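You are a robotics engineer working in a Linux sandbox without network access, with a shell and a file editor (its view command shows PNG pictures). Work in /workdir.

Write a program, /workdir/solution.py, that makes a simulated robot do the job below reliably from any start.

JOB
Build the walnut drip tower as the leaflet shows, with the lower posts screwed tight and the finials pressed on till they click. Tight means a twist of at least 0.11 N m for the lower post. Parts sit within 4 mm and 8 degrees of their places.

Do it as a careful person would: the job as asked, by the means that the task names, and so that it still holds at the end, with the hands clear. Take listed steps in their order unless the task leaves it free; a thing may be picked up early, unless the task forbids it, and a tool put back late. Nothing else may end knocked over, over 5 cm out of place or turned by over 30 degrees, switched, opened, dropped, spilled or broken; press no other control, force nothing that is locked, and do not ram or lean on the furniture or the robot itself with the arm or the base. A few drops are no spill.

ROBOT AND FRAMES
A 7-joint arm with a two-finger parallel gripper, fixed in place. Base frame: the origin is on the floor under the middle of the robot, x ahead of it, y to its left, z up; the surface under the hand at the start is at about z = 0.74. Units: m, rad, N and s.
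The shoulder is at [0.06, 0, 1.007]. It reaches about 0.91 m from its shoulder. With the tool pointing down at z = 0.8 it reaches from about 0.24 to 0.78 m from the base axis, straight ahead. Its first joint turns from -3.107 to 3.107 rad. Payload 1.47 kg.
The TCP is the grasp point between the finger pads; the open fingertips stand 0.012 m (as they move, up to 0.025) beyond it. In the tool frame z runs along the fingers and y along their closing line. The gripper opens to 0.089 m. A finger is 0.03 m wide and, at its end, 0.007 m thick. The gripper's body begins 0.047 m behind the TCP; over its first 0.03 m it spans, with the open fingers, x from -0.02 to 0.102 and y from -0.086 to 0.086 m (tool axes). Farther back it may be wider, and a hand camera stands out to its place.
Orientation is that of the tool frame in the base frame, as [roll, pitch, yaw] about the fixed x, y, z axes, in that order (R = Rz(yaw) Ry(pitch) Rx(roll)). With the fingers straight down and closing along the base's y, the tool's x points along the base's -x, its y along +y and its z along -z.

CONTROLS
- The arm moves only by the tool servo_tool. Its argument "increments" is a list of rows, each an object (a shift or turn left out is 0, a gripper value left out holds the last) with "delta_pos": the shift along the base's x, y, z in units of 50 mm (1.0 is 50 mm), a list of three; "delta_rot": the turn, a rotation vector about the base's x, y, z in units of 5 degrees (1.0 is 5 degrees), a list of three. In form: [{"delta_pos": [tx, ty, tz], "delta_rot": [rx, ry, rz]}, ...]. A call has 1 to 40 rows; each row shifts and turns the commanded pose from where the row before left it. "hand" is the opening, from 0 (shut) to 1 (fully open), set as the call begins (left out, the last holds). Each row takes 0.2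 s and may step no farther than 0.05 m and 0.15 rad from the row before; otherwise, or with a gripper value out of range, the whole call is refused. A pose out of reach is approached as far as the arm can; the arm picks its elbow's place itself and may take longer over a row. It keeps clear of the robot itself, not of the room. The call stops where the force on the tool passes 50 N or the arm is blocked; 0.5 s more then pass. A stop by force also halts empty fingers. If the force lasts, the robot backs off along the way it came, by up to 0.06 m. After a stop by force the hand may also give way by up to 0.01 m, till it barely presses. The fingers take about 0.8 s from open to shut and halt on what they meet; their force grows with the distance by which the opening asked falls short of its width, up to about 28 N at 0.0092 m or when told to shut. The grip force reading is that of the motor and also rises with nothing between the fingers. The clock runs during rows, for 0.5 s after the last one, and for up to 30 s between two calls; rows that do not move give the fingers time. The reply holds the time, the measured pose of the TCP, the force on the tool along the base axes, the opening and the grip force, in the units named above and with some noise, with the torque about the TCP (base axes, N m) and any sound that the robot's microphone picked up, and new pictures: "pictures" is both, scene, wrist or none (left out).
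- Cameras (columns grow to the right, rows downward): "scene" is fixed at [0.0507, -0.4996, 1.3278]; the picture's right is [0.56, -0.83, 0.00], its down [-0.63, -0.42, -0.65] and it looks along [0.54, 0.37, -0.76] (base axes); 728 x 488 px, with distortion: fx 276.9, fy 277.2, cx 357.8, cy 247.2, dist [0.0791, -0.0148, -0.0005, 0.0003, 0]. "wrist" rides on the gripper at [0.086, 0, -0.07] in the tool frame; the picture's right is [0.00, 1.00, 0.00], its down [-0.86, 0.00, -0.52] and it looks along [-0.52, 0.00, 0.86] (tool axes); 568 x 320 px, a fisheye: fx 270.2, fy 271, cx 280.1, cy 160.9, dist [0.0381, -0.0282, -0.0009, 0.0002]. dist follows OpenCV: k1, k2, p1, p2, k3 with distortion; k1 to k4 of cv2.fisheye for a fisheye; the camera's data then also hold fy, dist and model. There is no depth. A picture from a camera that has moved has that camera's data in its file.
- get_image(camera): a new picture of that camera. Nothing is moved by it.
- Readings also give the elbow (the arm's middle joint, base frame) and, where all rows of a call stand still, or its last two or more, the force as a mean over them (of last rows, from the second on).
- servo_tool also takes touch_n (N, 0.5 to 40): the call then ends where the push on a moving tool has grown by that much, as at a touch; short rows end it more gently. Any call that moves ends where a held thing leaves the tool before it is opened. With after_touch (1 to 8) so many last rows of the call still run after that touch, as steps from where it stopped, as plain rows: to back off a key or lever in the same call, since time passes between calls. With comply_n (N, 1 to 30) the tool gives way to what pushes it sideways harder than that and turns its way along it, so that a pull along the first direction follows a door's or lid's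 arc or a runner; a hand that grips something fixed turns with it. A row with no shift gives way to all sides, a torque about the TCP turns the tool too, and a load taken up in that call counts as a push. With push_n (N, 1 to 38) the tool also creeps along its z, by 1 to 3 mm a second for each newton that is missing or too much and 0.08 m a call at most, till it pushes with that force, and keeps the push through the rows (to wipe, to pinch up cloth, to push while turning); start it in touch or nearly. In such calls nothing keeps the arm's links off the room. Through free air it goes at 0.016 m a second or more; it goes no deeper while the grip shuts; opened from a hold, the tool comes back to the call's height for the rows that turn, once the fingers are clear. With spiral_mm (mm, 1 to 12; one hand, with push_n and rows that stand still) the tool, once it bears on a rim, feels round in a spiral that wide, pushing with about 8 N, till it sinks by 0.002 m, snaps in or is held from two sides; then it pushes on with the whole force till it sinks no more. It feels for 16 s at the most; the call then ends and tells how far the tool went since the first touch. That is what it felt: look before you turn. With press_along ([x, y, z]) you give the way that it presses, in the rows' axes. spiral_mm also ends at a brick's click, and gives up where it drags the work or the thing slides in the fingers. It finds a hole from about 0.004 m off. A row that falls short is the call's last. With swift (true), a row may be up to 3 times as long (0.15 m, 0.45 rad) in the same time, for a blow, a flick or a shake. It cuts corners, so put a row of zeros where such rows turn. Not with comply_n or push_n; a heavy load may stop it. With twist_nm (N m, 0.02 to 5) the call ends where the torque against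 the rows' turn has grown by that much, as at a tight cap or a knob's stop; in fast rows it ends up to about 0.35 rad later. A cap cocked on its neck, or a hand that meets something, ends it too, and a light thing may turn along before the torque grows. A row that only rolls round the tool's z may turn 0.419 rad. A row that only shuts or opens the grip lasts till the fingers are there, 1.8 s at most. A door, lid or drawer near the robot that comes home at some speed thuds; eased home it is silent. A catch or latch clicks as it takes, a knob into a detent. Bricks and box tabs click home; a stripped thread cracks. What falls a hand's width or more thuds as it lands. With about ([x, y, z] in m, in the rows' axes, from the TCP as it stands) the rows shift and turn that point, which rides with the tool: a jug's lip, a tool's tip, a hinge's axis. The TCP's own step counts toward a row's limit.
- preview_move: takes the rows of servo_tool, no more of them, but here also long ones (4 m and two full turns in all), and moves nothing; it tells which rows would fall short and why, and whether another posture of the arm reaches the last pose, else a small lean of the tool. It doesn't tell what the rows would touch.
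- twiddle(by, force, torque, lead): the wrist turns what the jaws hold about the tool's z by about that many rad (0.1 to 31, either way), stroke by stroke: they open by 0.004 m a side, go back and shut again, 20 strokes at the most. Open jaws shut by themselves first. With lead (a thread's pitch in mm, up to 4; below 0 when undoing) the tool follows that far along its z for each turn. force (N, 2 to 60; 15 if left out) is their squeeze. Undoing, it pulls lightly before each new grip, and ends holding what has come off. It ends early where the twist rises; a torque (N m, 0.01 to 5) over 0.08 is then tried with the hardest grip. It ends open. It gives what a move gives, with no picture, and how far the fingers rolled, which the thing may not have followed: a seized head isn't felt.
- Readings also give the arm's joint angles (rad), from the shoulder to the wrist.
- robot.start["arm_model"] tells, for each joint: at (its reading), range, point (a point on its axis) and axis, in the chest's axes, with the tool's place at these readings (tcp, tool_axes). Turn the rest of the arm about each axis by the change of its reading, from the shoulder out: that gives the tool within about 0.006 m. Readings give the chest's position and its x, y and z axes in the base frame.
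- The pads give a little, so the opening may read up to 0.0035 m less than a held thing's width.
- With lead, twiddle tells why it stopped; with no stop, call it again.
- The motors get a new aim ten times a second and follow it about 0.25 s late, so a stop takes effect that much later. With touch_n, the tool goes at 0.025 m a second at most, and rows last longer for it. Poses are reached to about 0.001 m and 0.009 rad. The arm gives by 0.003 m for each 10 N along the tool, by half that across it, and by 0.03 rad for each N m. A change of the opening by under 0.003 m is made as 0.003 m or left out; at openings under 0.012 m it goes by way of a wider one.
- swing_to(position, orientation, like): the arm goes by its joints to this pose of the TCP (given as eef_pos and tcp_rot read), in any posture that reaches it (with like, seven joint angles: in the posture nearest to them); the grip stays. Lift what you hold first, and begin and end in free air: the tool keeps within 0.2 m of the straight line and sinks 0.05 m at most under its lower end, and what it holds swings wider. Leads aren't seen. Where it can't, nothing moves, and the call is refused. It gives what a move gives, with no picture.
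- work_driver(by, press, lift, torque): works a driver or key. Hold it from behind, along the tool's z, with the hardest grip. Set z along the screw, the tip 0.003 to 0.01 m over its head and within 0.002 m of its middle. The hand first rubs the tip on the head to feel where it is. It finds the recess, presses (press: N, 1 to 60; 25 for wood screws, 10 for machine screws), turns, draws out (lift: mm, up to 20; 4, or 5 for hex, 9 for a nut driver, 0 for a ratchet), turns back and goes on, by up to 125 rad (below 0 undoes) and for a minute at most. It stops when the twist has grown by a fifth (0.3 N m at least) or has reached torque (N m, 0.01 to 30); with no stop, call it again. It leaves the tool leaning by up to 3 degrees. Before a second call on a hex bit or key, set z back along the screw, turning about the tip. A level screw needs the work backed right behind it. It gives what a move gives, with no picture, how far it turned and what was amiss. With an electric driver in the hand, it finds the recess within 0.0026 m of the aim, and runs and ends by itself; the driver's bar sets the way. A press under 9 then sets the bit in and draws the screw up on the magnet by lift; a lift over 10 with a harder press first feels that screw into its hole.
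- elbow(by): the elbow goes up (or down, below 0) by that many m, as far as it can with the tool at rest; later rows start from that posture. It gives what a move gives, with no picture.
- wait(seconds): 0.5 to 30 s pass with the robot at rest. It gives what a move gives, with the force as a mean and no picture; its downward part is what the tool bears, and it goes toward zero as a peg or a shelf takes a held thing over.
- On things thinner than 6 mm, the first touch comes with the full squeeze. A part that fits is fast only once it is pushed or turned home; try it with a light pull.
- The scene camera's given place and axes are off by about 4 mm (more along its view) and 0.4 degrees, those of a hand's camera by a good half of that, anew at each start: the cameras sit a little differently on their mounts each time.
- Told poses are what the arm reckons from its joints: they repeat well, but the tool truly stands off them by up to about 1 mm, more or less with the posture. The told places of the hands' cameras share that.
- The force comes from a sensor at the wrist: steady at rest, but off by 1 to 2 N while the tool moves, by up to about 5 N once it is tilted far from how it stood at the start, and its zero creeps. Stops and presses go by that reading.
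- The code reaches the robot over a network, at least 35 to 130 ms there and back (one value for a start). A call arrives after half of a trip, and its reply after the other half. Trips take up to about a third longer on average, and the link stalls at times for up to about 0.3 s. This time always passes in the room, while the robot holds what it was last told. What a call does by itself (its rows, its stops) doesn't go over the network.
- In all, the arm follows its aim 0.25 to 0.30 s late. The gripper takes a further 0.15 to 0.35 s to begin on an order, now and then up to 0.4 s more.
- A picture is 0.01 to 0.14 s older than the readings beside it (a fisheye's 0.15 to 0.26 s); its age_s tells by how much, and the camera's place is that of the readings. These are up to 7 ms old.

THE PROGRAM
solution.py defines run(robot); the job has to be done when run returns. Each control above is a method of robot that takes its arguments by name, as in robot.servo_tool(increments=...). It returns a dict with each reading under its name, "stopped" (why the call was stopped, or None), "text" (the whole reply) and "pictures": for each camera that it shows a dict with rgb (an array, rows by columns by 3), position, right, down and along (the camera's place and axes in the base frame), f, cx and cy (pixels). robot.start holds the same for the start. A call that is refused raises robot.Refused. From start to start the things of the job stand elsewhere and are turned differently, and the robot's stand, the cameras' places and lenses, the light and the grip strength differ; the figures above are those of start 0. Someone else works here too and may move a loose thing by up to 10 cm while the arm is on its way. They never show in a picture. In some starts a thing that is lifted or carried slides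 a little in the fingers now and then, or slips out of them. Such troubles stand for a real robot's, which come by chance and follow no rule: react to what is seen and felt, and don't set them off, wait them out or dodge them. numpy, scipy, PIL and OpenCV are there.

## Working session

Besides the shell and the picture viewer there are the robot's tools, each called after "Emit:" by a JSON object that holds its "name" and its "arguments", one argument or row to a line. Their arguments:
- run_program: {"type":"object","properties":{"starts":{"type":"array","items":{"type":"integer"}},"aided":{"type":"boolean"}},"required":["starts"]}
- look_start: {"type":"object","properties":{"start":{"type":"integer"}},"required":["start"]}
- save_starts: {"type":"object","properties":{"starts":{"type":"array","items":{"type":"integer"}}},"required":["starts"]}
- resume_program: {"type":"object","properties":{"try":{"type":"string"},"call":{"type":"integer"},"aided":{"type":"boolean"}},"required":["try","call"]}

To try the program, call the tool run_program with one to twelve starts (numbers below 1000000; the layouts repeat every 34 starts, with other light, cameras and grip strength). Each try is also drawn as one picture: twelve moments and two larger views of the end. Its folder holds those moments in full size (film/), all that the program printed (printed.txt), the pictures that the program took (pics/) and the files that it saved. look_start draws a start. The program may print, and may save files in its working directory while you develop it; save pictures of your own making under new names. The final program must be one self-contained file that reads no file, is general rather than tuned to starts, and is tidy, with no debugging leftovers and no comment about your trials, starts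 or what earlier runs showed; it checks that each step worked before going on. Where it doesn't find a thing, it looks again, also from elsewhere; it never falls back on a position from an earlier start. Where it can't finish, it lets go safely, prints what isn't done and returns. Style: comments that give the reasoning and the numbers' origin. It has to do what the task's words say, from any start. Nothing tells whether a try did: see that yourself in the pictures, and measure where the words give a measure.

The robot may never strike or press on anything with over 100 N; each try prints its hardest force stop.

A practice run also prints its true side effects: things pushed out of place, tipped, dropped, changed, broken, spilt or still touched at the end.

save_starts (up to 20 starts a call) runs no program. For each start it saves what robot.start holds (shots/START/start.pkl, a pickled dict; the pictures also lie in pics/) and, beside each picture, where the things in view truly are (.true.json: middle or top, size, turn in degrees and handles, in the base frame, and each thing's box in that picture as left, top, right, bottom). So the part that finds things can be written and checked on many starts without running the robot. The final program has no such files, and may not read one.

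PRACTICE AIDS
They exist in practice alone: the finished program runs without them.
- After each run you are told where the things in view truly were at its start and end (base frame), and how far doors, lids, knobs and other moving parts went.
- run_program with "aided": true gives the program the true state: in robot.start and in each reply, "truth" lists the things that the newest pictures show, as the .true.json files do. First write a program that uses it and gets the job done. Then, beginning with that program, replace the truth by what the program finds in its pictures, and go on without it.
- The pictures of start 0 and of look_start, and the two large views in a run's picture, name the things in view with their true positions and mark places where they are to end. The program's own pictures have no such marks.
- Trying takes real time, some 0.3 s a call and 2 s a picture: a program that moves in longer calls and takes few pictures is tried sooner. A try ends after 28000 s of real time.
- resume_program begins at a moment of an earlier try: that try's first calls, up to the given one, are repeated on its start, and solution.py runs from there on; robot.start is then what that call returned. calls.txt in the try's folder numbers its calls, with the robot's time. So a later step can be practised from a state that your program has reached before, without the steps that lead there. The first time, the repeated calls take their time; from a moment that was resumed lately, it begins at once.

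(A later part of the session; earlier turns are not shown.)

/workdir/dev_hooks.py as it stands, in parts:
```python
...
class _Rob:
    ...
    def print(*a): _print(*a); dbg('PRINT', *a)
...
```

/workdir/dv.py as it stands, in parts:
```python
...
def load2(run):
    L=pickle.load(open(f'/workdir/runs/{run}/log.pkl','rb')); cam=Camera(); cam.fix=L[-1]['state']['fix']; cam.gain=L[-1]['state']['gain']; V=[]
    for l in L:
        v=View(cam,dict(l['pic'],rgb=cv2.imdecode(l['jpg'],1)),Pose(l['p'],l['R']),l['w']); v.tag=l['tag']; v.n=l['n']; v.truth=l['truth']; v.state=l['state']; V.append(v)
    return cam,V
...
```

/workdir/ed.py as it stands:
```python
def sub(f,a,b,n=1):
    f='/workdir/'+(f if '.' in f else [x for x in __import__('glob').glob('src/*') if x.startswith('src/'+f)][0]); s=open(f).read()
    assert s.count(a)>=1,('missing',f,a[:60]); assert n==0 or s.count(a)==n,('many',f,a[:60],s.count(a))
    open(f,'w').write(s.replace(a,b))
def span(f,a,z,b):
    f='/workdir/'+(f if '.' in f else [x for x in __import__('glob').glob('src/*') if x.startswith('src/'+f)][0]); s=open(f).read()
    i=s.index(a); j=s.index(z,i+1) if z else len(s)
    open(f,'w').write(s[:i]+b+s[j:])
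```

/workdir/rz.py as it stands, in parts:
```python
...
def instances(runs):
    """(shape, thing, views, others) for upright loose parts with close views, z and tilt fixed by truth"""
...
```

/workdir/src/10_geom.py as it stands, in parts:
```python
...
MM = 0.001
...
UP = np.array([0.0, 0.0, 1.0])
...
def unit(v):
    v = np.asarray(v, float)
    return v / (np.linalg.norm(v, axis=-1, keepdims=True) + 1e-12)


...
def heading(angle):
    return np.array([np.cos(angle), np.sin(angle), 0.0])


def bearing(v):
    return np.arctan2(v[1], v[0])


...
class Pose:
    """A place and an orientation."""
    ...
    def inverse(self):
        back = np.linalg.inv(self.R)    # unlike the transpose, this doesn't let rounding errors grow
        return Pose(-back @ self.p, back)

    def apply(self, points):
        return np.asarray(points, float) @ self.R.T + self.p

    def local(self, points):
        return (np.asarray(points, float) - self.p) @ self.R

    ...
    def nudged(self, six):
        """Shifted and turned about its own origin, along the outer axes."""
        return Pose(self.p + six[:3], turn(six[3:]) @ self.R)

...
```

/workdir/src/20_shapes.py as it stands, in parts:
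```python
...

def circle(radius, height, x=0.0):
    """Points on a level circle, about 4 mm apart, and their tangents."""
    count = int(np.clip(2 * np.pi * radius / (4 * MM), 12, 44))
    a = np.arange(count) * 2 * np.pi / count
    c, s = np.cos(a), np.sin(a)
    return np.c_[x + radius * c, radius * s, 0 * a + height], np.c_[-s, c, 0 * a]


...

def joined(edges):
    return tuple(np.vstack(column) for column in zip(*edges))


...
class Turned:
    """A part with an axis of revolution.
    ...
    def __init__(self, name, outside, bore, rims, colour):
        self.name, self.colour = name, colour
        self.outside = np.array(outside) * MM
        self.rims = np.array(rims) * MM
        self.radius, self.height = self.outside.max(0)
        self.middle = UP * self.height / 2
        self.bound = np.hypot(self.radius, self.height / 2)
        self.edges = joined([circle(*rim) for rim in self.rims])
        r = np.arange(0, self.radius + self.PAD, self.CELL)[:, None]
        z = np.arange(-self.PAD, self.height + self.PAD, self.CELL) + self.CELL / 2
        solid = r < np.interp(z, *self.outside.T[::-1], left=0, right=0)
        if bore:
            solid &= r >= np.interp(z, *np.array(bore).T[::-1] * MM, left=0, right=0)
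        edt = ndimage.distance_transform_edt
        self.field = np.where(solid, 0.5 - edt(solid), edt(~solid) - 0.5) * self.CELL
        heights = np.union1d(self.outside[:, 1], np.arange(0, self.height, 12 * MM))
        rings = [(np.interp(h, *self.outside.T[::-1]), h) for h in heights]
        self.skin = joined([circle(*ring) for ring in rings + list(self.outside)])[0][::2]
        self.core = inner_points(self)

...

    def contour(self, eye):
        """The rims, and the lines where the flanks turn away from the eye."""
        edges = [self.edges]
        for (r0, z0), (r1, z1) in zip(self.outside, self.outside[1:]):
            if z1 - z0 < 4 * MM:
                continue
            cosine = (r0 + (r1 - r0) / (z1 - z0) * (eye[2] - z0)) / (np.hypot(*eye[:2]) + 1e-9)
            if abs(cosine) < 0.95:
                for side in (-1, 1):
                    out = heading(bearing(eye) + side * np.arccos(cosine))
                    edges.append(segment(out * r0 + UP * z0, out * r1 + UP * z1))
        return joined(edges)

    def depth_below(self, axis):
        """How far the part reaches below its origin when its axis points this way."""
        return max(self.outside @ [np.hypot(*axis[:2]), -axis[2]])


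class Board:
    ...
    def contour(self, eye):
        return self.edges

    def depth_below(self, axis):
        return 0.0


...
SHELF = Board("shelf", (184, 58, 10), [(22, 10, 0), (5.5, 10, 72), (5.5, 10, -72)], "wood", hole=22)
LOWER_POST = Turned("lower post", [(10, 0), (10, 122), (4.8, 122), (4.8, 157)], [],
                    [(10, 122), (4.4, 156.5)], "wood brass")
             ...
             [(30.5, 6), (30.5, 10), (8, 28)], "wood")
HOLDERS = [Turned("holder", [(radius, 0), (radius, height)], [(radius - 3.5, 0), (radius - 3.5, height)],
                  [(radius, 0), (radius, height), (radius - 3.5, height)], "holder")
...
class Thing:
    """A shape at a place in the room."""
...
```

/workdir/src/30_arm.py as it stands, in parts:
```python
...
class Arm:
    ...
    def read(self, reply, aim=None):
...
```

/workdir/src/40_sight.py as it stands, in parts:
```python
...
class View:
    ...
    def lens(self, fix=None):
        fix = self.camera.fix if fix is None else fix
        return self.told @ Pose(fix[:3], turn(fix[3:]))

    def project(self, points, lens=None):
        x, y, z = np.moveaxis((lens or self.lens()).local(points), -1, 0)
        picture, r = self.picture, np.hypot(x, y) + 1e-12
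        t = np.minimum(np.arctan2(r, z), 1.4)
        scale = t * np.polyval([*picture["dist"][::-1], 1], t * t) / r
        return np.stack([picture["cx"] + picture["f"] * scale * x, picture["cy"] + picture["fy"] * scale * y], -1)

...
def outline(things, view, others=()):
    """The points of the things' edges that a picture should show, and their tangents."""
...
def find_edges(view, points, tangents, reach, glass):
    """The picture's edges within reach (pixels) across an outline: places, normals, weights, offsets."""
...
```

View /workdir/v/a.png

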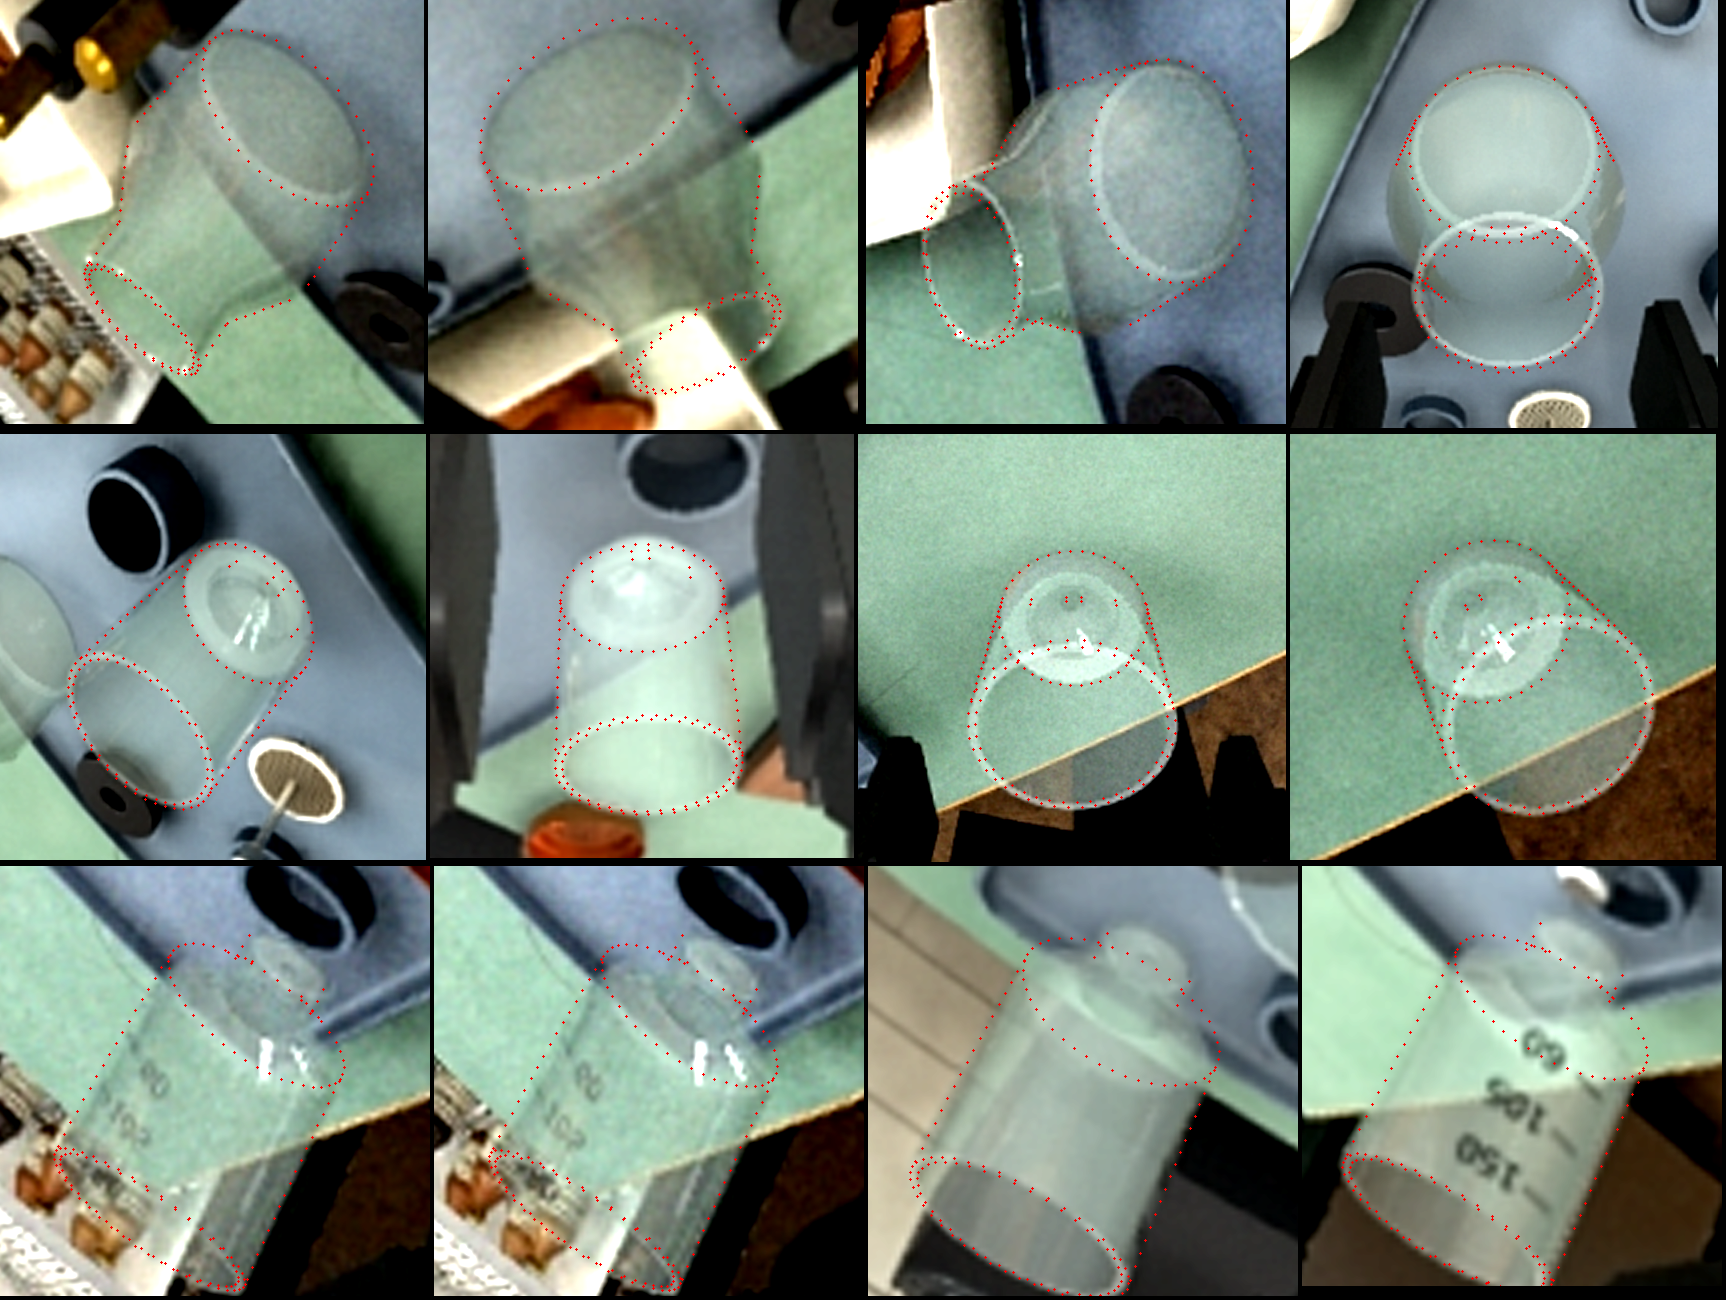

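View /workdir/v/b.png

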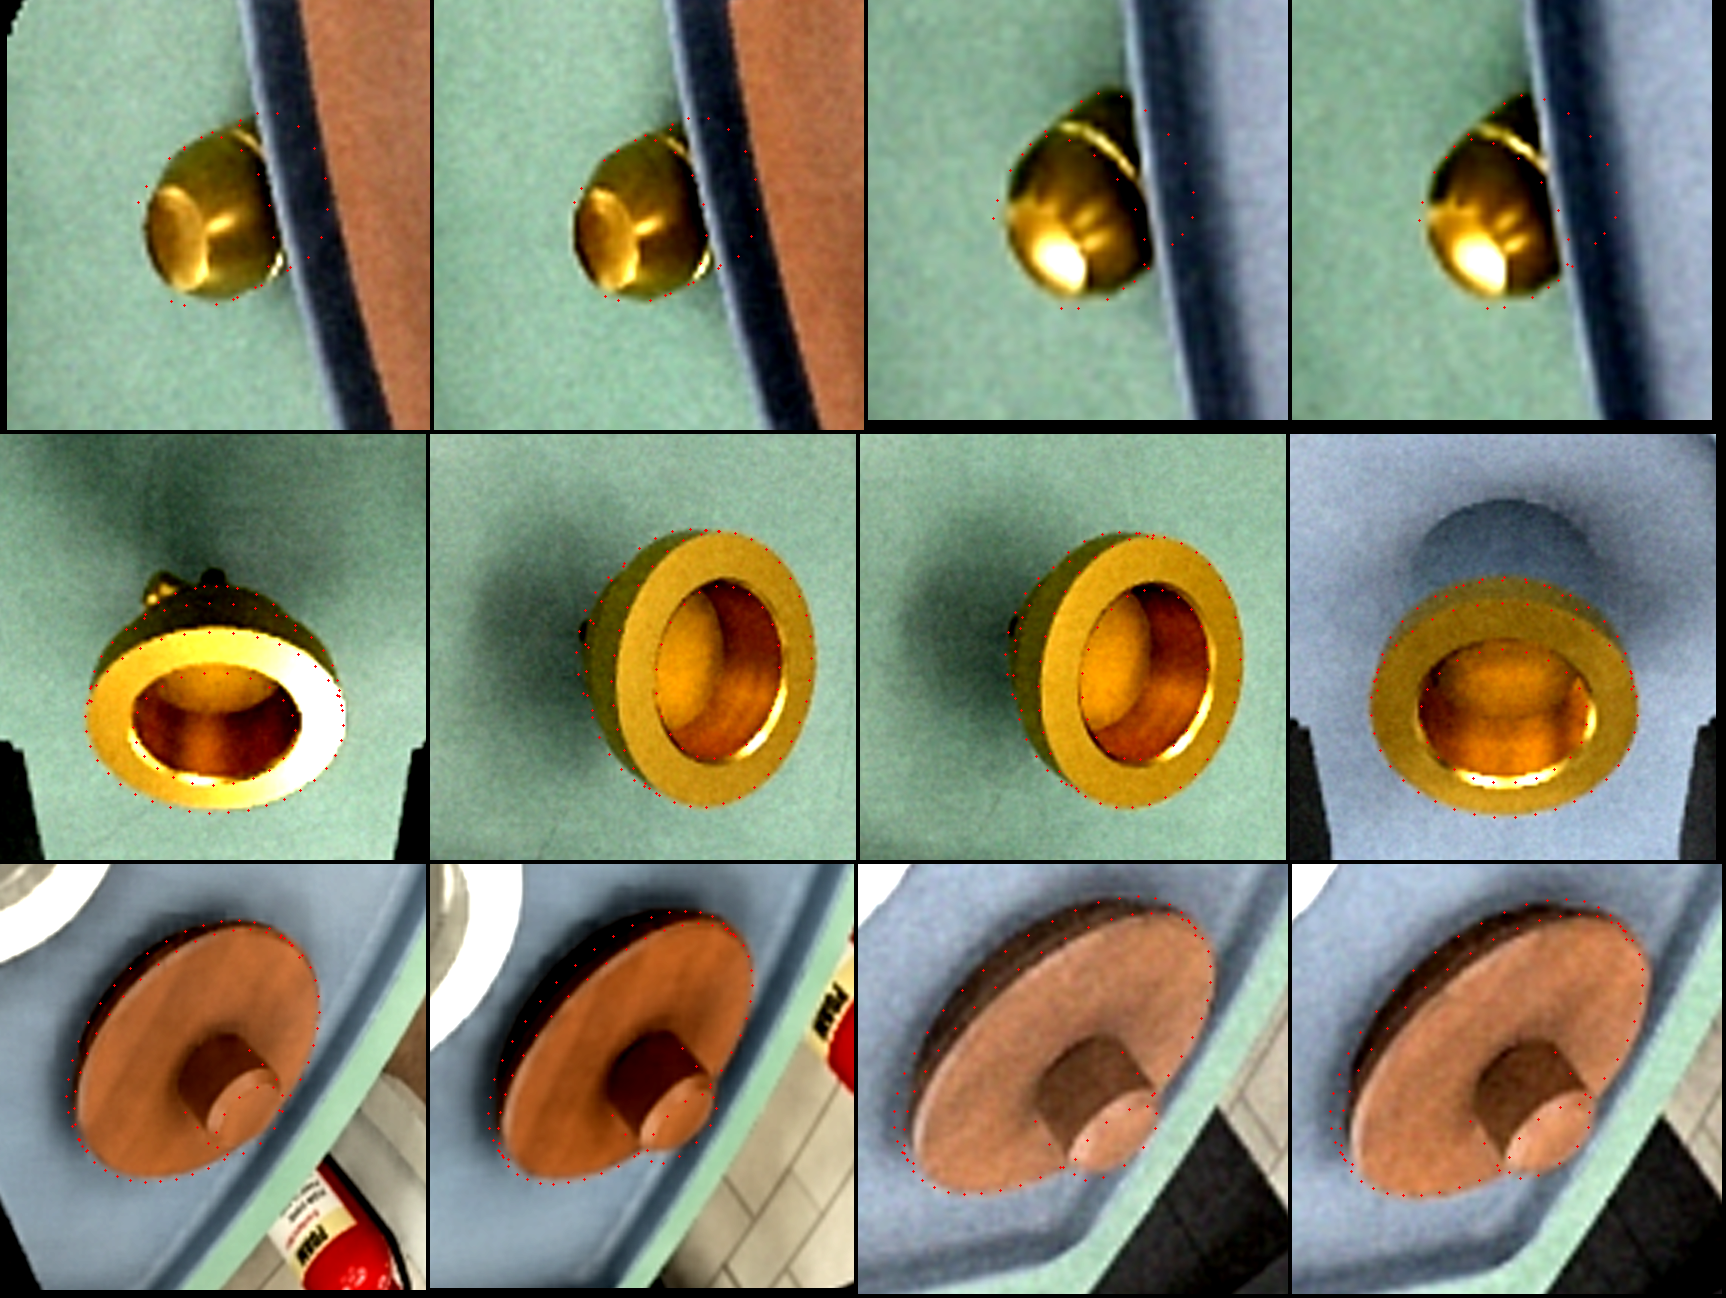

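```bash
cd /workdir && python3 - <<'E'
from ed import *
span('20','def circle(','def joined(','''def circle(radius, height, x=0.0, spacing=4 * MM, start=0.0, end=2 * np.pi):
    """Points on a level circle or an arc of it, and their tangents."""
    count = int(round(np.clip(2 * np.pi * radius / spacing, 12, 0.18 / spacing) * (end - start) / (2 * np.pi)))
    a = start + (np.arange(count) + 0.5) * (end - start) / max(count, 1)
    c, s = np.cos(a), np.sin(a)
    return np.array([x + radius * c, radius * s, 0 * a + height]).T, np.array([-s, c, 0 * a]).T


def segment(start, end, spacing=4 * MM):
    """Points on a straight edge, and their tangents."""
    run = np.subtract(end, start)
    count = int(np.clip(round(np.linalg.norm(run) / spacing), 1, 30))
    return start + (np.arange(count)[:, None] + 0.5) / count * run, np.tile(unit(run), (count, 1))


''')
sub('20','''        self.edges = joined([circle(*rim) for rim in self.rims])
        r = np''','''        self.edges = {spacing: joined([circle(*rim, 0, spacing) for rim in self.rims]) for spacing in (2 * MM, 4 * MM)}
        profile = np.vstack([[0, 0], self.outside, [0, self.height]])
        self.corners, self.runs = profile[:-1], np.diff(profile, axis=0)
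        # Convex corners that are no rims show only where they make the silhouette.
        self.bulges = [k for k in range(1, len(self.runs)) if np.linalg.det(self.runs[k - 1:k + 1]) > 0
                       and abs(self.rims - self.corners[k]).max(1).min() > 1.2 * MM]
        r = np''')
span('20','''    def contour(self, eye):
        """The rims''','''    def depth_below(self, axis):
        """How far''','''    def contour(self, eye):
        """The rims, and the lines where the surface turns away from the eye."""
        spacing = (2 if np.linalg.norm(eye - self.middle) < 0.2 else 4) * MM
        (r, z), (dr, dz), toward = self.corners.T, self.runs.T, bearing(eye)
        facing = np.arccos(np.clip((r * dz + dr * (eye[2] - z)) / (np.hypot(*eye[:2]) * dz + 1e-12), -1, 1))
        edges = [self.edges[spacing]]
        for side in (-1, 1):
            for k in np.flatnonzero((dz > 2 * MM) & (abs(np.cos(facing)) < 0.95)):
                out = heading(toward + side * facing[k])
                start = out * r[k] + UP * z[k]
                edges.append(segment(start, start + out * dr[k] + UP * dz[k], spacing))
            edges += [circle(r[k], z[k], 0, spacing, *sorted(toward + side * facing[k - 1:k + 1])) for k in self.bulges]
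        return joined(edges)

''')
span('20','LOWER_POST = Turned','HOLDERS =','''LOWER_POST = Turned("lower post", [(10, 0), (10, 122), (5, 122), (5, 156), (3.5, 157.5)], [],
                    [(10, 122), (5, 156), (3.5, 157.5)], "wood brass")
UPPER_POST = Turned("upper post", [(10, 0), (10, 128), (5, 128), (5, 146.7), (3.5, 148.2)], [],
                    [(10, 128), (5, 128.3), (5, 146.7), (3.5, 148.2)], "dark brass")
CARAFE = Turned("carafe", [(39, 0), (40.3, 30), (40, 50), (24.3, 78), (24.3, 100)],
                [(37, 4), (38.5, 50), (22.3, 78), (22.3, 100)], [(39, 1), (24.3, 100), (22.3, 100)], "glass")
COVER = Turned("carafe cover", [(20, 0), (20, 8), (27, 8), (27, 15)], [(8, 0), (8, 15)],
               [(27, 8.5), (27, 15), (8.2, 14.5)], "dark")
RING = Turned("seat ring", [(21.5, 0), (21.5, 8), (27, 8), (27, 16)], [(18.5, 0), (18.5, 16)],
              [(27, 9), (27, 16), (18.5, 15.7), (19, 0.5)], "white")
BREW_GLASS = Turned("brew glass", [(3, 0), (3, 8), (17, 10), (17, 19), (27.5, 26), (28, 94)],
                    [(15, 22), (26, 28), (26, 94)], [(27.5, 26), (28, 94), (26, 94)], "glass")
FILTER = Turned("stone filter", [(24, 0), (24, 4.5), (2.5, 4.5), (2.5, 45), (6, 45), (6, 56.5), (4.5, 58)], [],
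                [(24, 4.5), (21, 5), (6, 56.5), (4.5, 58)], "white stone")
DISH = Turned("shower dish", [(24.5, 0), (24.5, 6), (29.3, 6), (29.3, 16)],
              [(23, 2), (23, 7), (28, 8), (28, 16)], [(29.3, 6), (29.3, 16)], "copper glint")
FINIAL = Turned("finial", [(10, 0), (10, 5), (10.7, 11), (9.5, 16.5), (6.5, 22)], [],
                [(10, 5), (6.5, 22)], "brass glint")
VALVE = Turned("drip valve", [(2.7, 0), (2.7, 8), (5, 8), (5, 26), (17.5, 26), (17.5, 40), (24, 40), (24, 48)],
               [(15.5, 30), (15.5, 48)], [(24, 48), (15.8, 47.5)], "brass glint")
WATER_GLASS = Turned("water glass", [(13, 0), (13, 14), (28.5, 25), (29.5, 96)],
                     [(11.5, 16), (27, 27), (27.5, 96)], [(28.5, 25), (29.5, 96), (27.5, 96)], "glass")
LID = Turned("lid", [(27, 0), (27, 6), (30.5, 6), (30.5, 10), (9, 13), (9, 27.5)], [],
             [(30.5, 10), (9, 13), (9, 27.5)], "wood")
''')
E
cat > refine.py <<'E'
exec(open('rz.py').read())
def inhand(runs):
    out=[]
    for run in runs:
        cam,V=load2(run)
        for i,v in enumerate(V):
            h=st(v,'held')
            if h and v.tag.startswith('take') and run!='011_start3':
                g=[(v,[])]+[(u,[]) for u in V[i+1:i+2] if u.tag.startswith('bring')]
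                out.append((Thing(h.shape,h.pose),g,0,run))
    return out
def refine(shape,loose,held,iters=(3,2,1.5,1.5)):
    feats=[('rim',*r) for r in shape.rims]+[('cor',*shape.corners[k]) for k in range(1,len(shape.corners))]
    nf=len(feats); inst=[(t,g,False) for t,g,_,_ in loose]+[(t,g,True) for t,g,_,_ in held]
    sig=np.r_[np.full(2*nf,1.0*MM),np.concatenate([[.0012,.0007,.0006,.01,.01] if h else [.003,.003,.0004,.006,.006] for _,_,h in inst])]
    x=np.zeros(len(sig)); C=np.array([f[1:] for f in feats]); nr=len(shape.rims)
    for reach in iters:
        H=np.eye(len(x)); b=-x/sig; stren=np.zeros(nf); cnt=np.zeros(nf)+1e-9
        for n,(t,g,h) in enumerate(inst):
            o=2*nf+5*n
            for v,others in g:
                def place(d):
                    p=(Pose(t.middle).nudged(np.r_[x[o:o+5]+d,0])@Pose(t.middle).inverse())@t.pose
                    return v.hand@p if h else p
                P=place(0); pts,tan=outline([Thing(shape,P)],v,[q for q in others if q.shape.round])
                if not len(pts): continue
                L=P.local(pts); rz=np.c_[np.hypot(L[:,0],L[:,1]),L[:,2]]; rad=np.c_[unit(L[:,:2]),0*L[:,0]]
                W=np.zeros((len(L),nf)); d=np.linalg.norm(rz[:,None]-C[None],axis=2)
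                for i in range(len(L)):
                    k=d[i].argmin()
                    if d[i,k]<1e-5: W[i,k]=1
                    else:
                        for k in range(nr,nf-1):
                            a,bb=C[k],C[k+1]; s=(rz[i]-a)@(bb-a)/((bb-a)@(bb-a))
                            if 0<=s<=1 and np.linalg.norm(a+s*(bb-a)-rz[i])<1e-5: W[i,k],W[i,k+1]=1-s,s
                L2=L+rad*(W@x[0:2*nf:2])[:,None]+UP*(W@x[1:2*nf:2])[:,None]; pts=P.apply(L2)
                uv,nrm,s,off=find_edges(v,pts,tan,reach,False)
                f=lambda q:((v.project(q)-uv)*nrm).sum(1)
                m=f(pts); J=np.zeros((len(L),len(x)))
                J[:,0:2*nf:2]=W*((f(P.apply(L2+rad*1e-5))-m)/1e-5)[:,None]; J[:,1:2*nf:2]=W*((f(P.apply(L2+UP*1e-5))-m)/1e-5)[:,None]
                for k in range(5): J[:,o+k]=(f(place(np.eye(5)[k]*1e-5).apply(L2))-m)/1e-5
                J*=sig; w=s/(1+(m/(.35*reach))**2)
                H+=J.T@(w[:,None]*J); b-=J.T@(w*m); stren+=W.T@(s*np.exp(-off**2)); cnt+=W.sum(0)
        x+=np.linalg.solve(H,b)*sig
    sd=np.sqrt(np.diag(np.linalg.inv(H)))*sig
    print(shape.name,len(loose),len(held),'| held offsets mean',x[2*nf+5*len(loose):].reshape(-1,5).mean(0)*[1e3,1e3,1e3,57,57] if held else '')
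    print('   '+'  '.join(f"{f[0]}({f[1]*1e3:.1f},{f[2]*1e3:.1f})>({(f[1]+x[2*k])*1e3:.1f},{(f[2]+x[2*k+1])*1e3:.1f}) s{stren[k]/cnt[k]:.2f} n{cnt[k]:.0f}" for k,f in enumerate(feats) if cnt[k]>3))
if __name__=='__main__':
    runs=sys.argv[1:]
    I=instances(runs); Hd=inhand(runs)
    for sh in (LOWER_POST,UPPER_POST,CARAFE,BREW_GLASS,WATER_GLASS,COVER,RING,FILTER,DISH,FINIAL,VALVE,LID):
        it=sorted([i for i in I if i[0].shape is sh],key=lambda i:np.linalg.norm(i[1][0][0].lens().p-i[0].middle))[:10]
        refine(sh,it,[i for i in Hd if i[0].shape is sh][:10])
E
time python3 refine.py 011_start6 011_start0 011_start19 011_start13 011_start3 013_start6 014_start6
```

```text
lower post 9 8 | held offsets mean [-0.56  0.01 -0.03  0.1  -0.02]
   rim(10.0,122.0)>(10.0,121.7) s0.66 n634  rim(5.0,156.0)>(5.0,155.8) s0.63 n475  rim(3.5,157.5)>(3.5,157.8) s0.48 n418  cor(10.0,0.0)>(9.8,-0.1) s0.64 n1783  cor(10.0,122.0)>(9.8,122.0) s0.77 n1114  cor(5.0,122.0)>(4.9,122.0) s0.61 n537  cor(5.0,156.0)>(4.9,156.0) s0.65 n499
upper post 10 2 | held offsets mean [ 0.09 -0.08 -0.26 -0.04 -0.09]
   rim(10.0,128.0)>(10.0,128.3) s0.67 n633  rim(5.0,128.3)>(4.9,129.2) s0.66 n391  rim(5.0,146.7)>(5.0,147.2) s0.61 n458  rim(3.5,148.2)>(3.5,148.9) s0.57 n438  cor(10.0,0.0)>(9.7,0.6) s0.63 n1980  cor(10.0,128.0)>(9.9,128.0) s0.84 n1472  cor(5.0,128.0)>(4.8,128.0) s0.63 n233  cor(5.0,146.7)>(4.9,146.7) s0.66 n213
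carafe 5 3 | held offsets mean [ 0.02  0.1   0.37  0.09 -0.08]
   rim(39.0,1.0)>(38.5,3.3) s0.68 n1395  rim(24.3,100.0)>(24.1,100.7) s0.58 n1040  rim(22.3,100.0)>(22.6,100.0) s0.52 n1010  cor(39.0,0.0)>(38.0,0.0) s0.65 n263  cor(40.3,30.0)>(40.2,30.1) s0.50 n483  cor(40.0,50.0)>(40.5,51.4) s0.40 n640  cor(24.3,78.0)>(24.6,78.2) s0.31 n328  cor(24.3,100.0)>(24.9,100.0) s0.46 n112
brew glass 2 1 | held offsets mean [-0.09  0.03 -0.04 -0.42 -0.04]
   rim(27.5,26.0)>(27.3,25.2) s0.55 n541  rim(28.0,94.0)>(28.0,94.7) s0.78 n419  rim(26.0,94.0)>(25.5,94.7) s0.72 n398  cor(3.0,0.0)>(3.3,-1.0) s0.22 n86  cor(3.0,8.0)>(2.9,8.0) s0.12 n26  cor(17.0,10.0)>(17.4,12.5) s0.42 n182  cor(17.0,19.0)>(17.3,19.0) s0.28 n26  cor(27.5,26.0)>(28.1,26.0) s0.52 n174  cor(28.0,94.0)>(27.7,94.0) s0.53 n140
water glass 2 0 | held offsets mean 
   rim(28.5,25.0)>(28.5,26.0) s0.49 n405  rim(29.5,96.0)>(28.9,96.2) s0.66 n170  rim(27.5,96.0)>(28.5,96.1) s0.67 n163  cor(13.0,0.0)>(12.7,1.3) s0.64 n124  cor(13.0,14.0)>(12.9,14.0) s0.23 n34  cor(28.5,25.0)>(28.2,25.0) s0.48 n139  cor(29.5,96.0)>(29.4,96.0) s0.52 n105
carafe cover 2 2 | held offsets mean [-0.11  0.2   0.01  0.1  -0.01]
   rim(27.0,8.5)>(26.9,9.3) s0.79 n263  rim(27.0,15.0)>(27.0,15.1) s0.81 n495  rim(8.2,14.5)>(8.0,14.9) s0.72 n182  cor(27.0,8.0)>(26.8,8.0) s0.90 n13  cor(27.0,15.0)>(26.9,15.0) s0.95 n11
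seat ring 8 3 | held offsets mean [ 0.28  0.5   0.26  0.13 -0.16]
   rim(27.0,9.0)>(27.1,9.5) s0.67 n1744  rim(27.0,16.0)>(27.1,15.8) s0.74 n3313  rim(18.5,15.7)>(18.4,15.7) s0.72 n2256  rim(19.0,0.5)>(18.5,1.4) s0.74 n1041  cor(21.5,0.0)>(22.5,0.8) s0.44 n290  cor(27.0,8.0)>(27.0,8.0) s0.73 n95  cor(27.0,16.0)>(27.2,16.0) s0.73 n146
stone filter 2 1 | held offsets mean [ 0.18 -0.09  0.66  0.64 -0.06]
   rim(24.0,4.5)>(23.8,4.4) s0.81 n275  rim(21.0,5.0)>(20.6,6.3) s0.80 n252  rim(6.0,56.5)>(6.0,57.1) s0.62 n72  rim(4.5,58.0)>(4.4,58.8) s0.63 n70  cor(24.0,0.0)>(23.0,0.3) s0.59 n154  cor(24.0,4.5)>(24.1,4.5) s0.83 n9  cor(2.5,4.5)>(2.2,4.5) s0.57 n89  cor(2.5,45.0)>(2.6,45.0) s0.57 n75  cor(6.0,45.0)>(5.7,45.5) s0.25 n54  cor(6.0,56.5)>(6.2,56.5) s0.63 n15
shower dish 1 1 | held offsets mean [ 0.77 -0.14 -0.55  0.02  0.18]
   rim(29.3,6.0)>(29.3,6.5) s0.77 n135  rim(29.3,16.0)>(29.2,16.4) s0.69 n253  cor(24.5,0.0)>(24.6,-0.9) s0.33 n61  cor(24.5,6.0)>(24.3,6.0) s0.28 n11  cor(29.3,6.0)>(28.7,6.0) s0.68 n7  cor(29.3,16.0)>(29.5,16.0) s0.70 n7
finial 3 2 | held offsets mean [ 0.41 -0.12 -0.02 -0.03  0.04]
   rim(10.0,5.0)>(10.3,6.3) s0.34 n141  rim(6.5,22.0)>(6.6,21.8) s0.57 n232  cor(10.0,0.0)>(10.1,0.3) s0.47 n152  cor(10.0,5.0)>(10.4,4.9) s0.46 n39  cor(10.7,11.0)>(10.4,11.7) s0.67 n129  cor(9.5,16.5)>(10.1,16.0) s0.73 n93  cor(6.5,22.0)>(6.5,22.0) s0.47 n18
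drip valve 3 3 | held offsets mean [ 0.01  0.21 -0.26  0.5  -0.  ]
   rim(24.0,48.0)>(24.0,48.3) s0.74 n743  rim(15.8,47.5)>(15.6,47.1) s0.59 n600  cor(2.7,0.0)>(2.6,0.5) s0.45 n87  cor(2.7,8.0)>(3.1,8.0) s0.19 n13  cor(5.0,8.0)>(4.9,7.9) s0.30 n66  cor(17.5,26.0)>(17.6,27.1) s0.53 n205  cor(24.0,40.0)>(23.9,40.1) s0.62 n372  cor(24.0,48.0)>(24.0,48.0) s0.80 n24
lid 4 0 | held offsets mean 
   rim(30.5,10.0)>(30.7,10.8) s0.77 n952  rim(9.0,13.0)>(8.9,13.6) s0.69 n227  rim(9.0,27.5)>(9.0,27.0) s0.37 n341  cor(27.0,0.0)>(27.0,1.8) s0.72 n438  cor(30.5,6.0)>(30.3,6.8) s0.59 n501  cor(30.5,10.0)>(30.8,10.0) s0.76 n20  cor(9.0,13.0)>(8.9,13.0) s0.77 n97  cor(9.0,27.5)>(9.0,27.5) s0.65 n94
real	0m23.275s
user	0m23.612s
sys	0m2.187s
```

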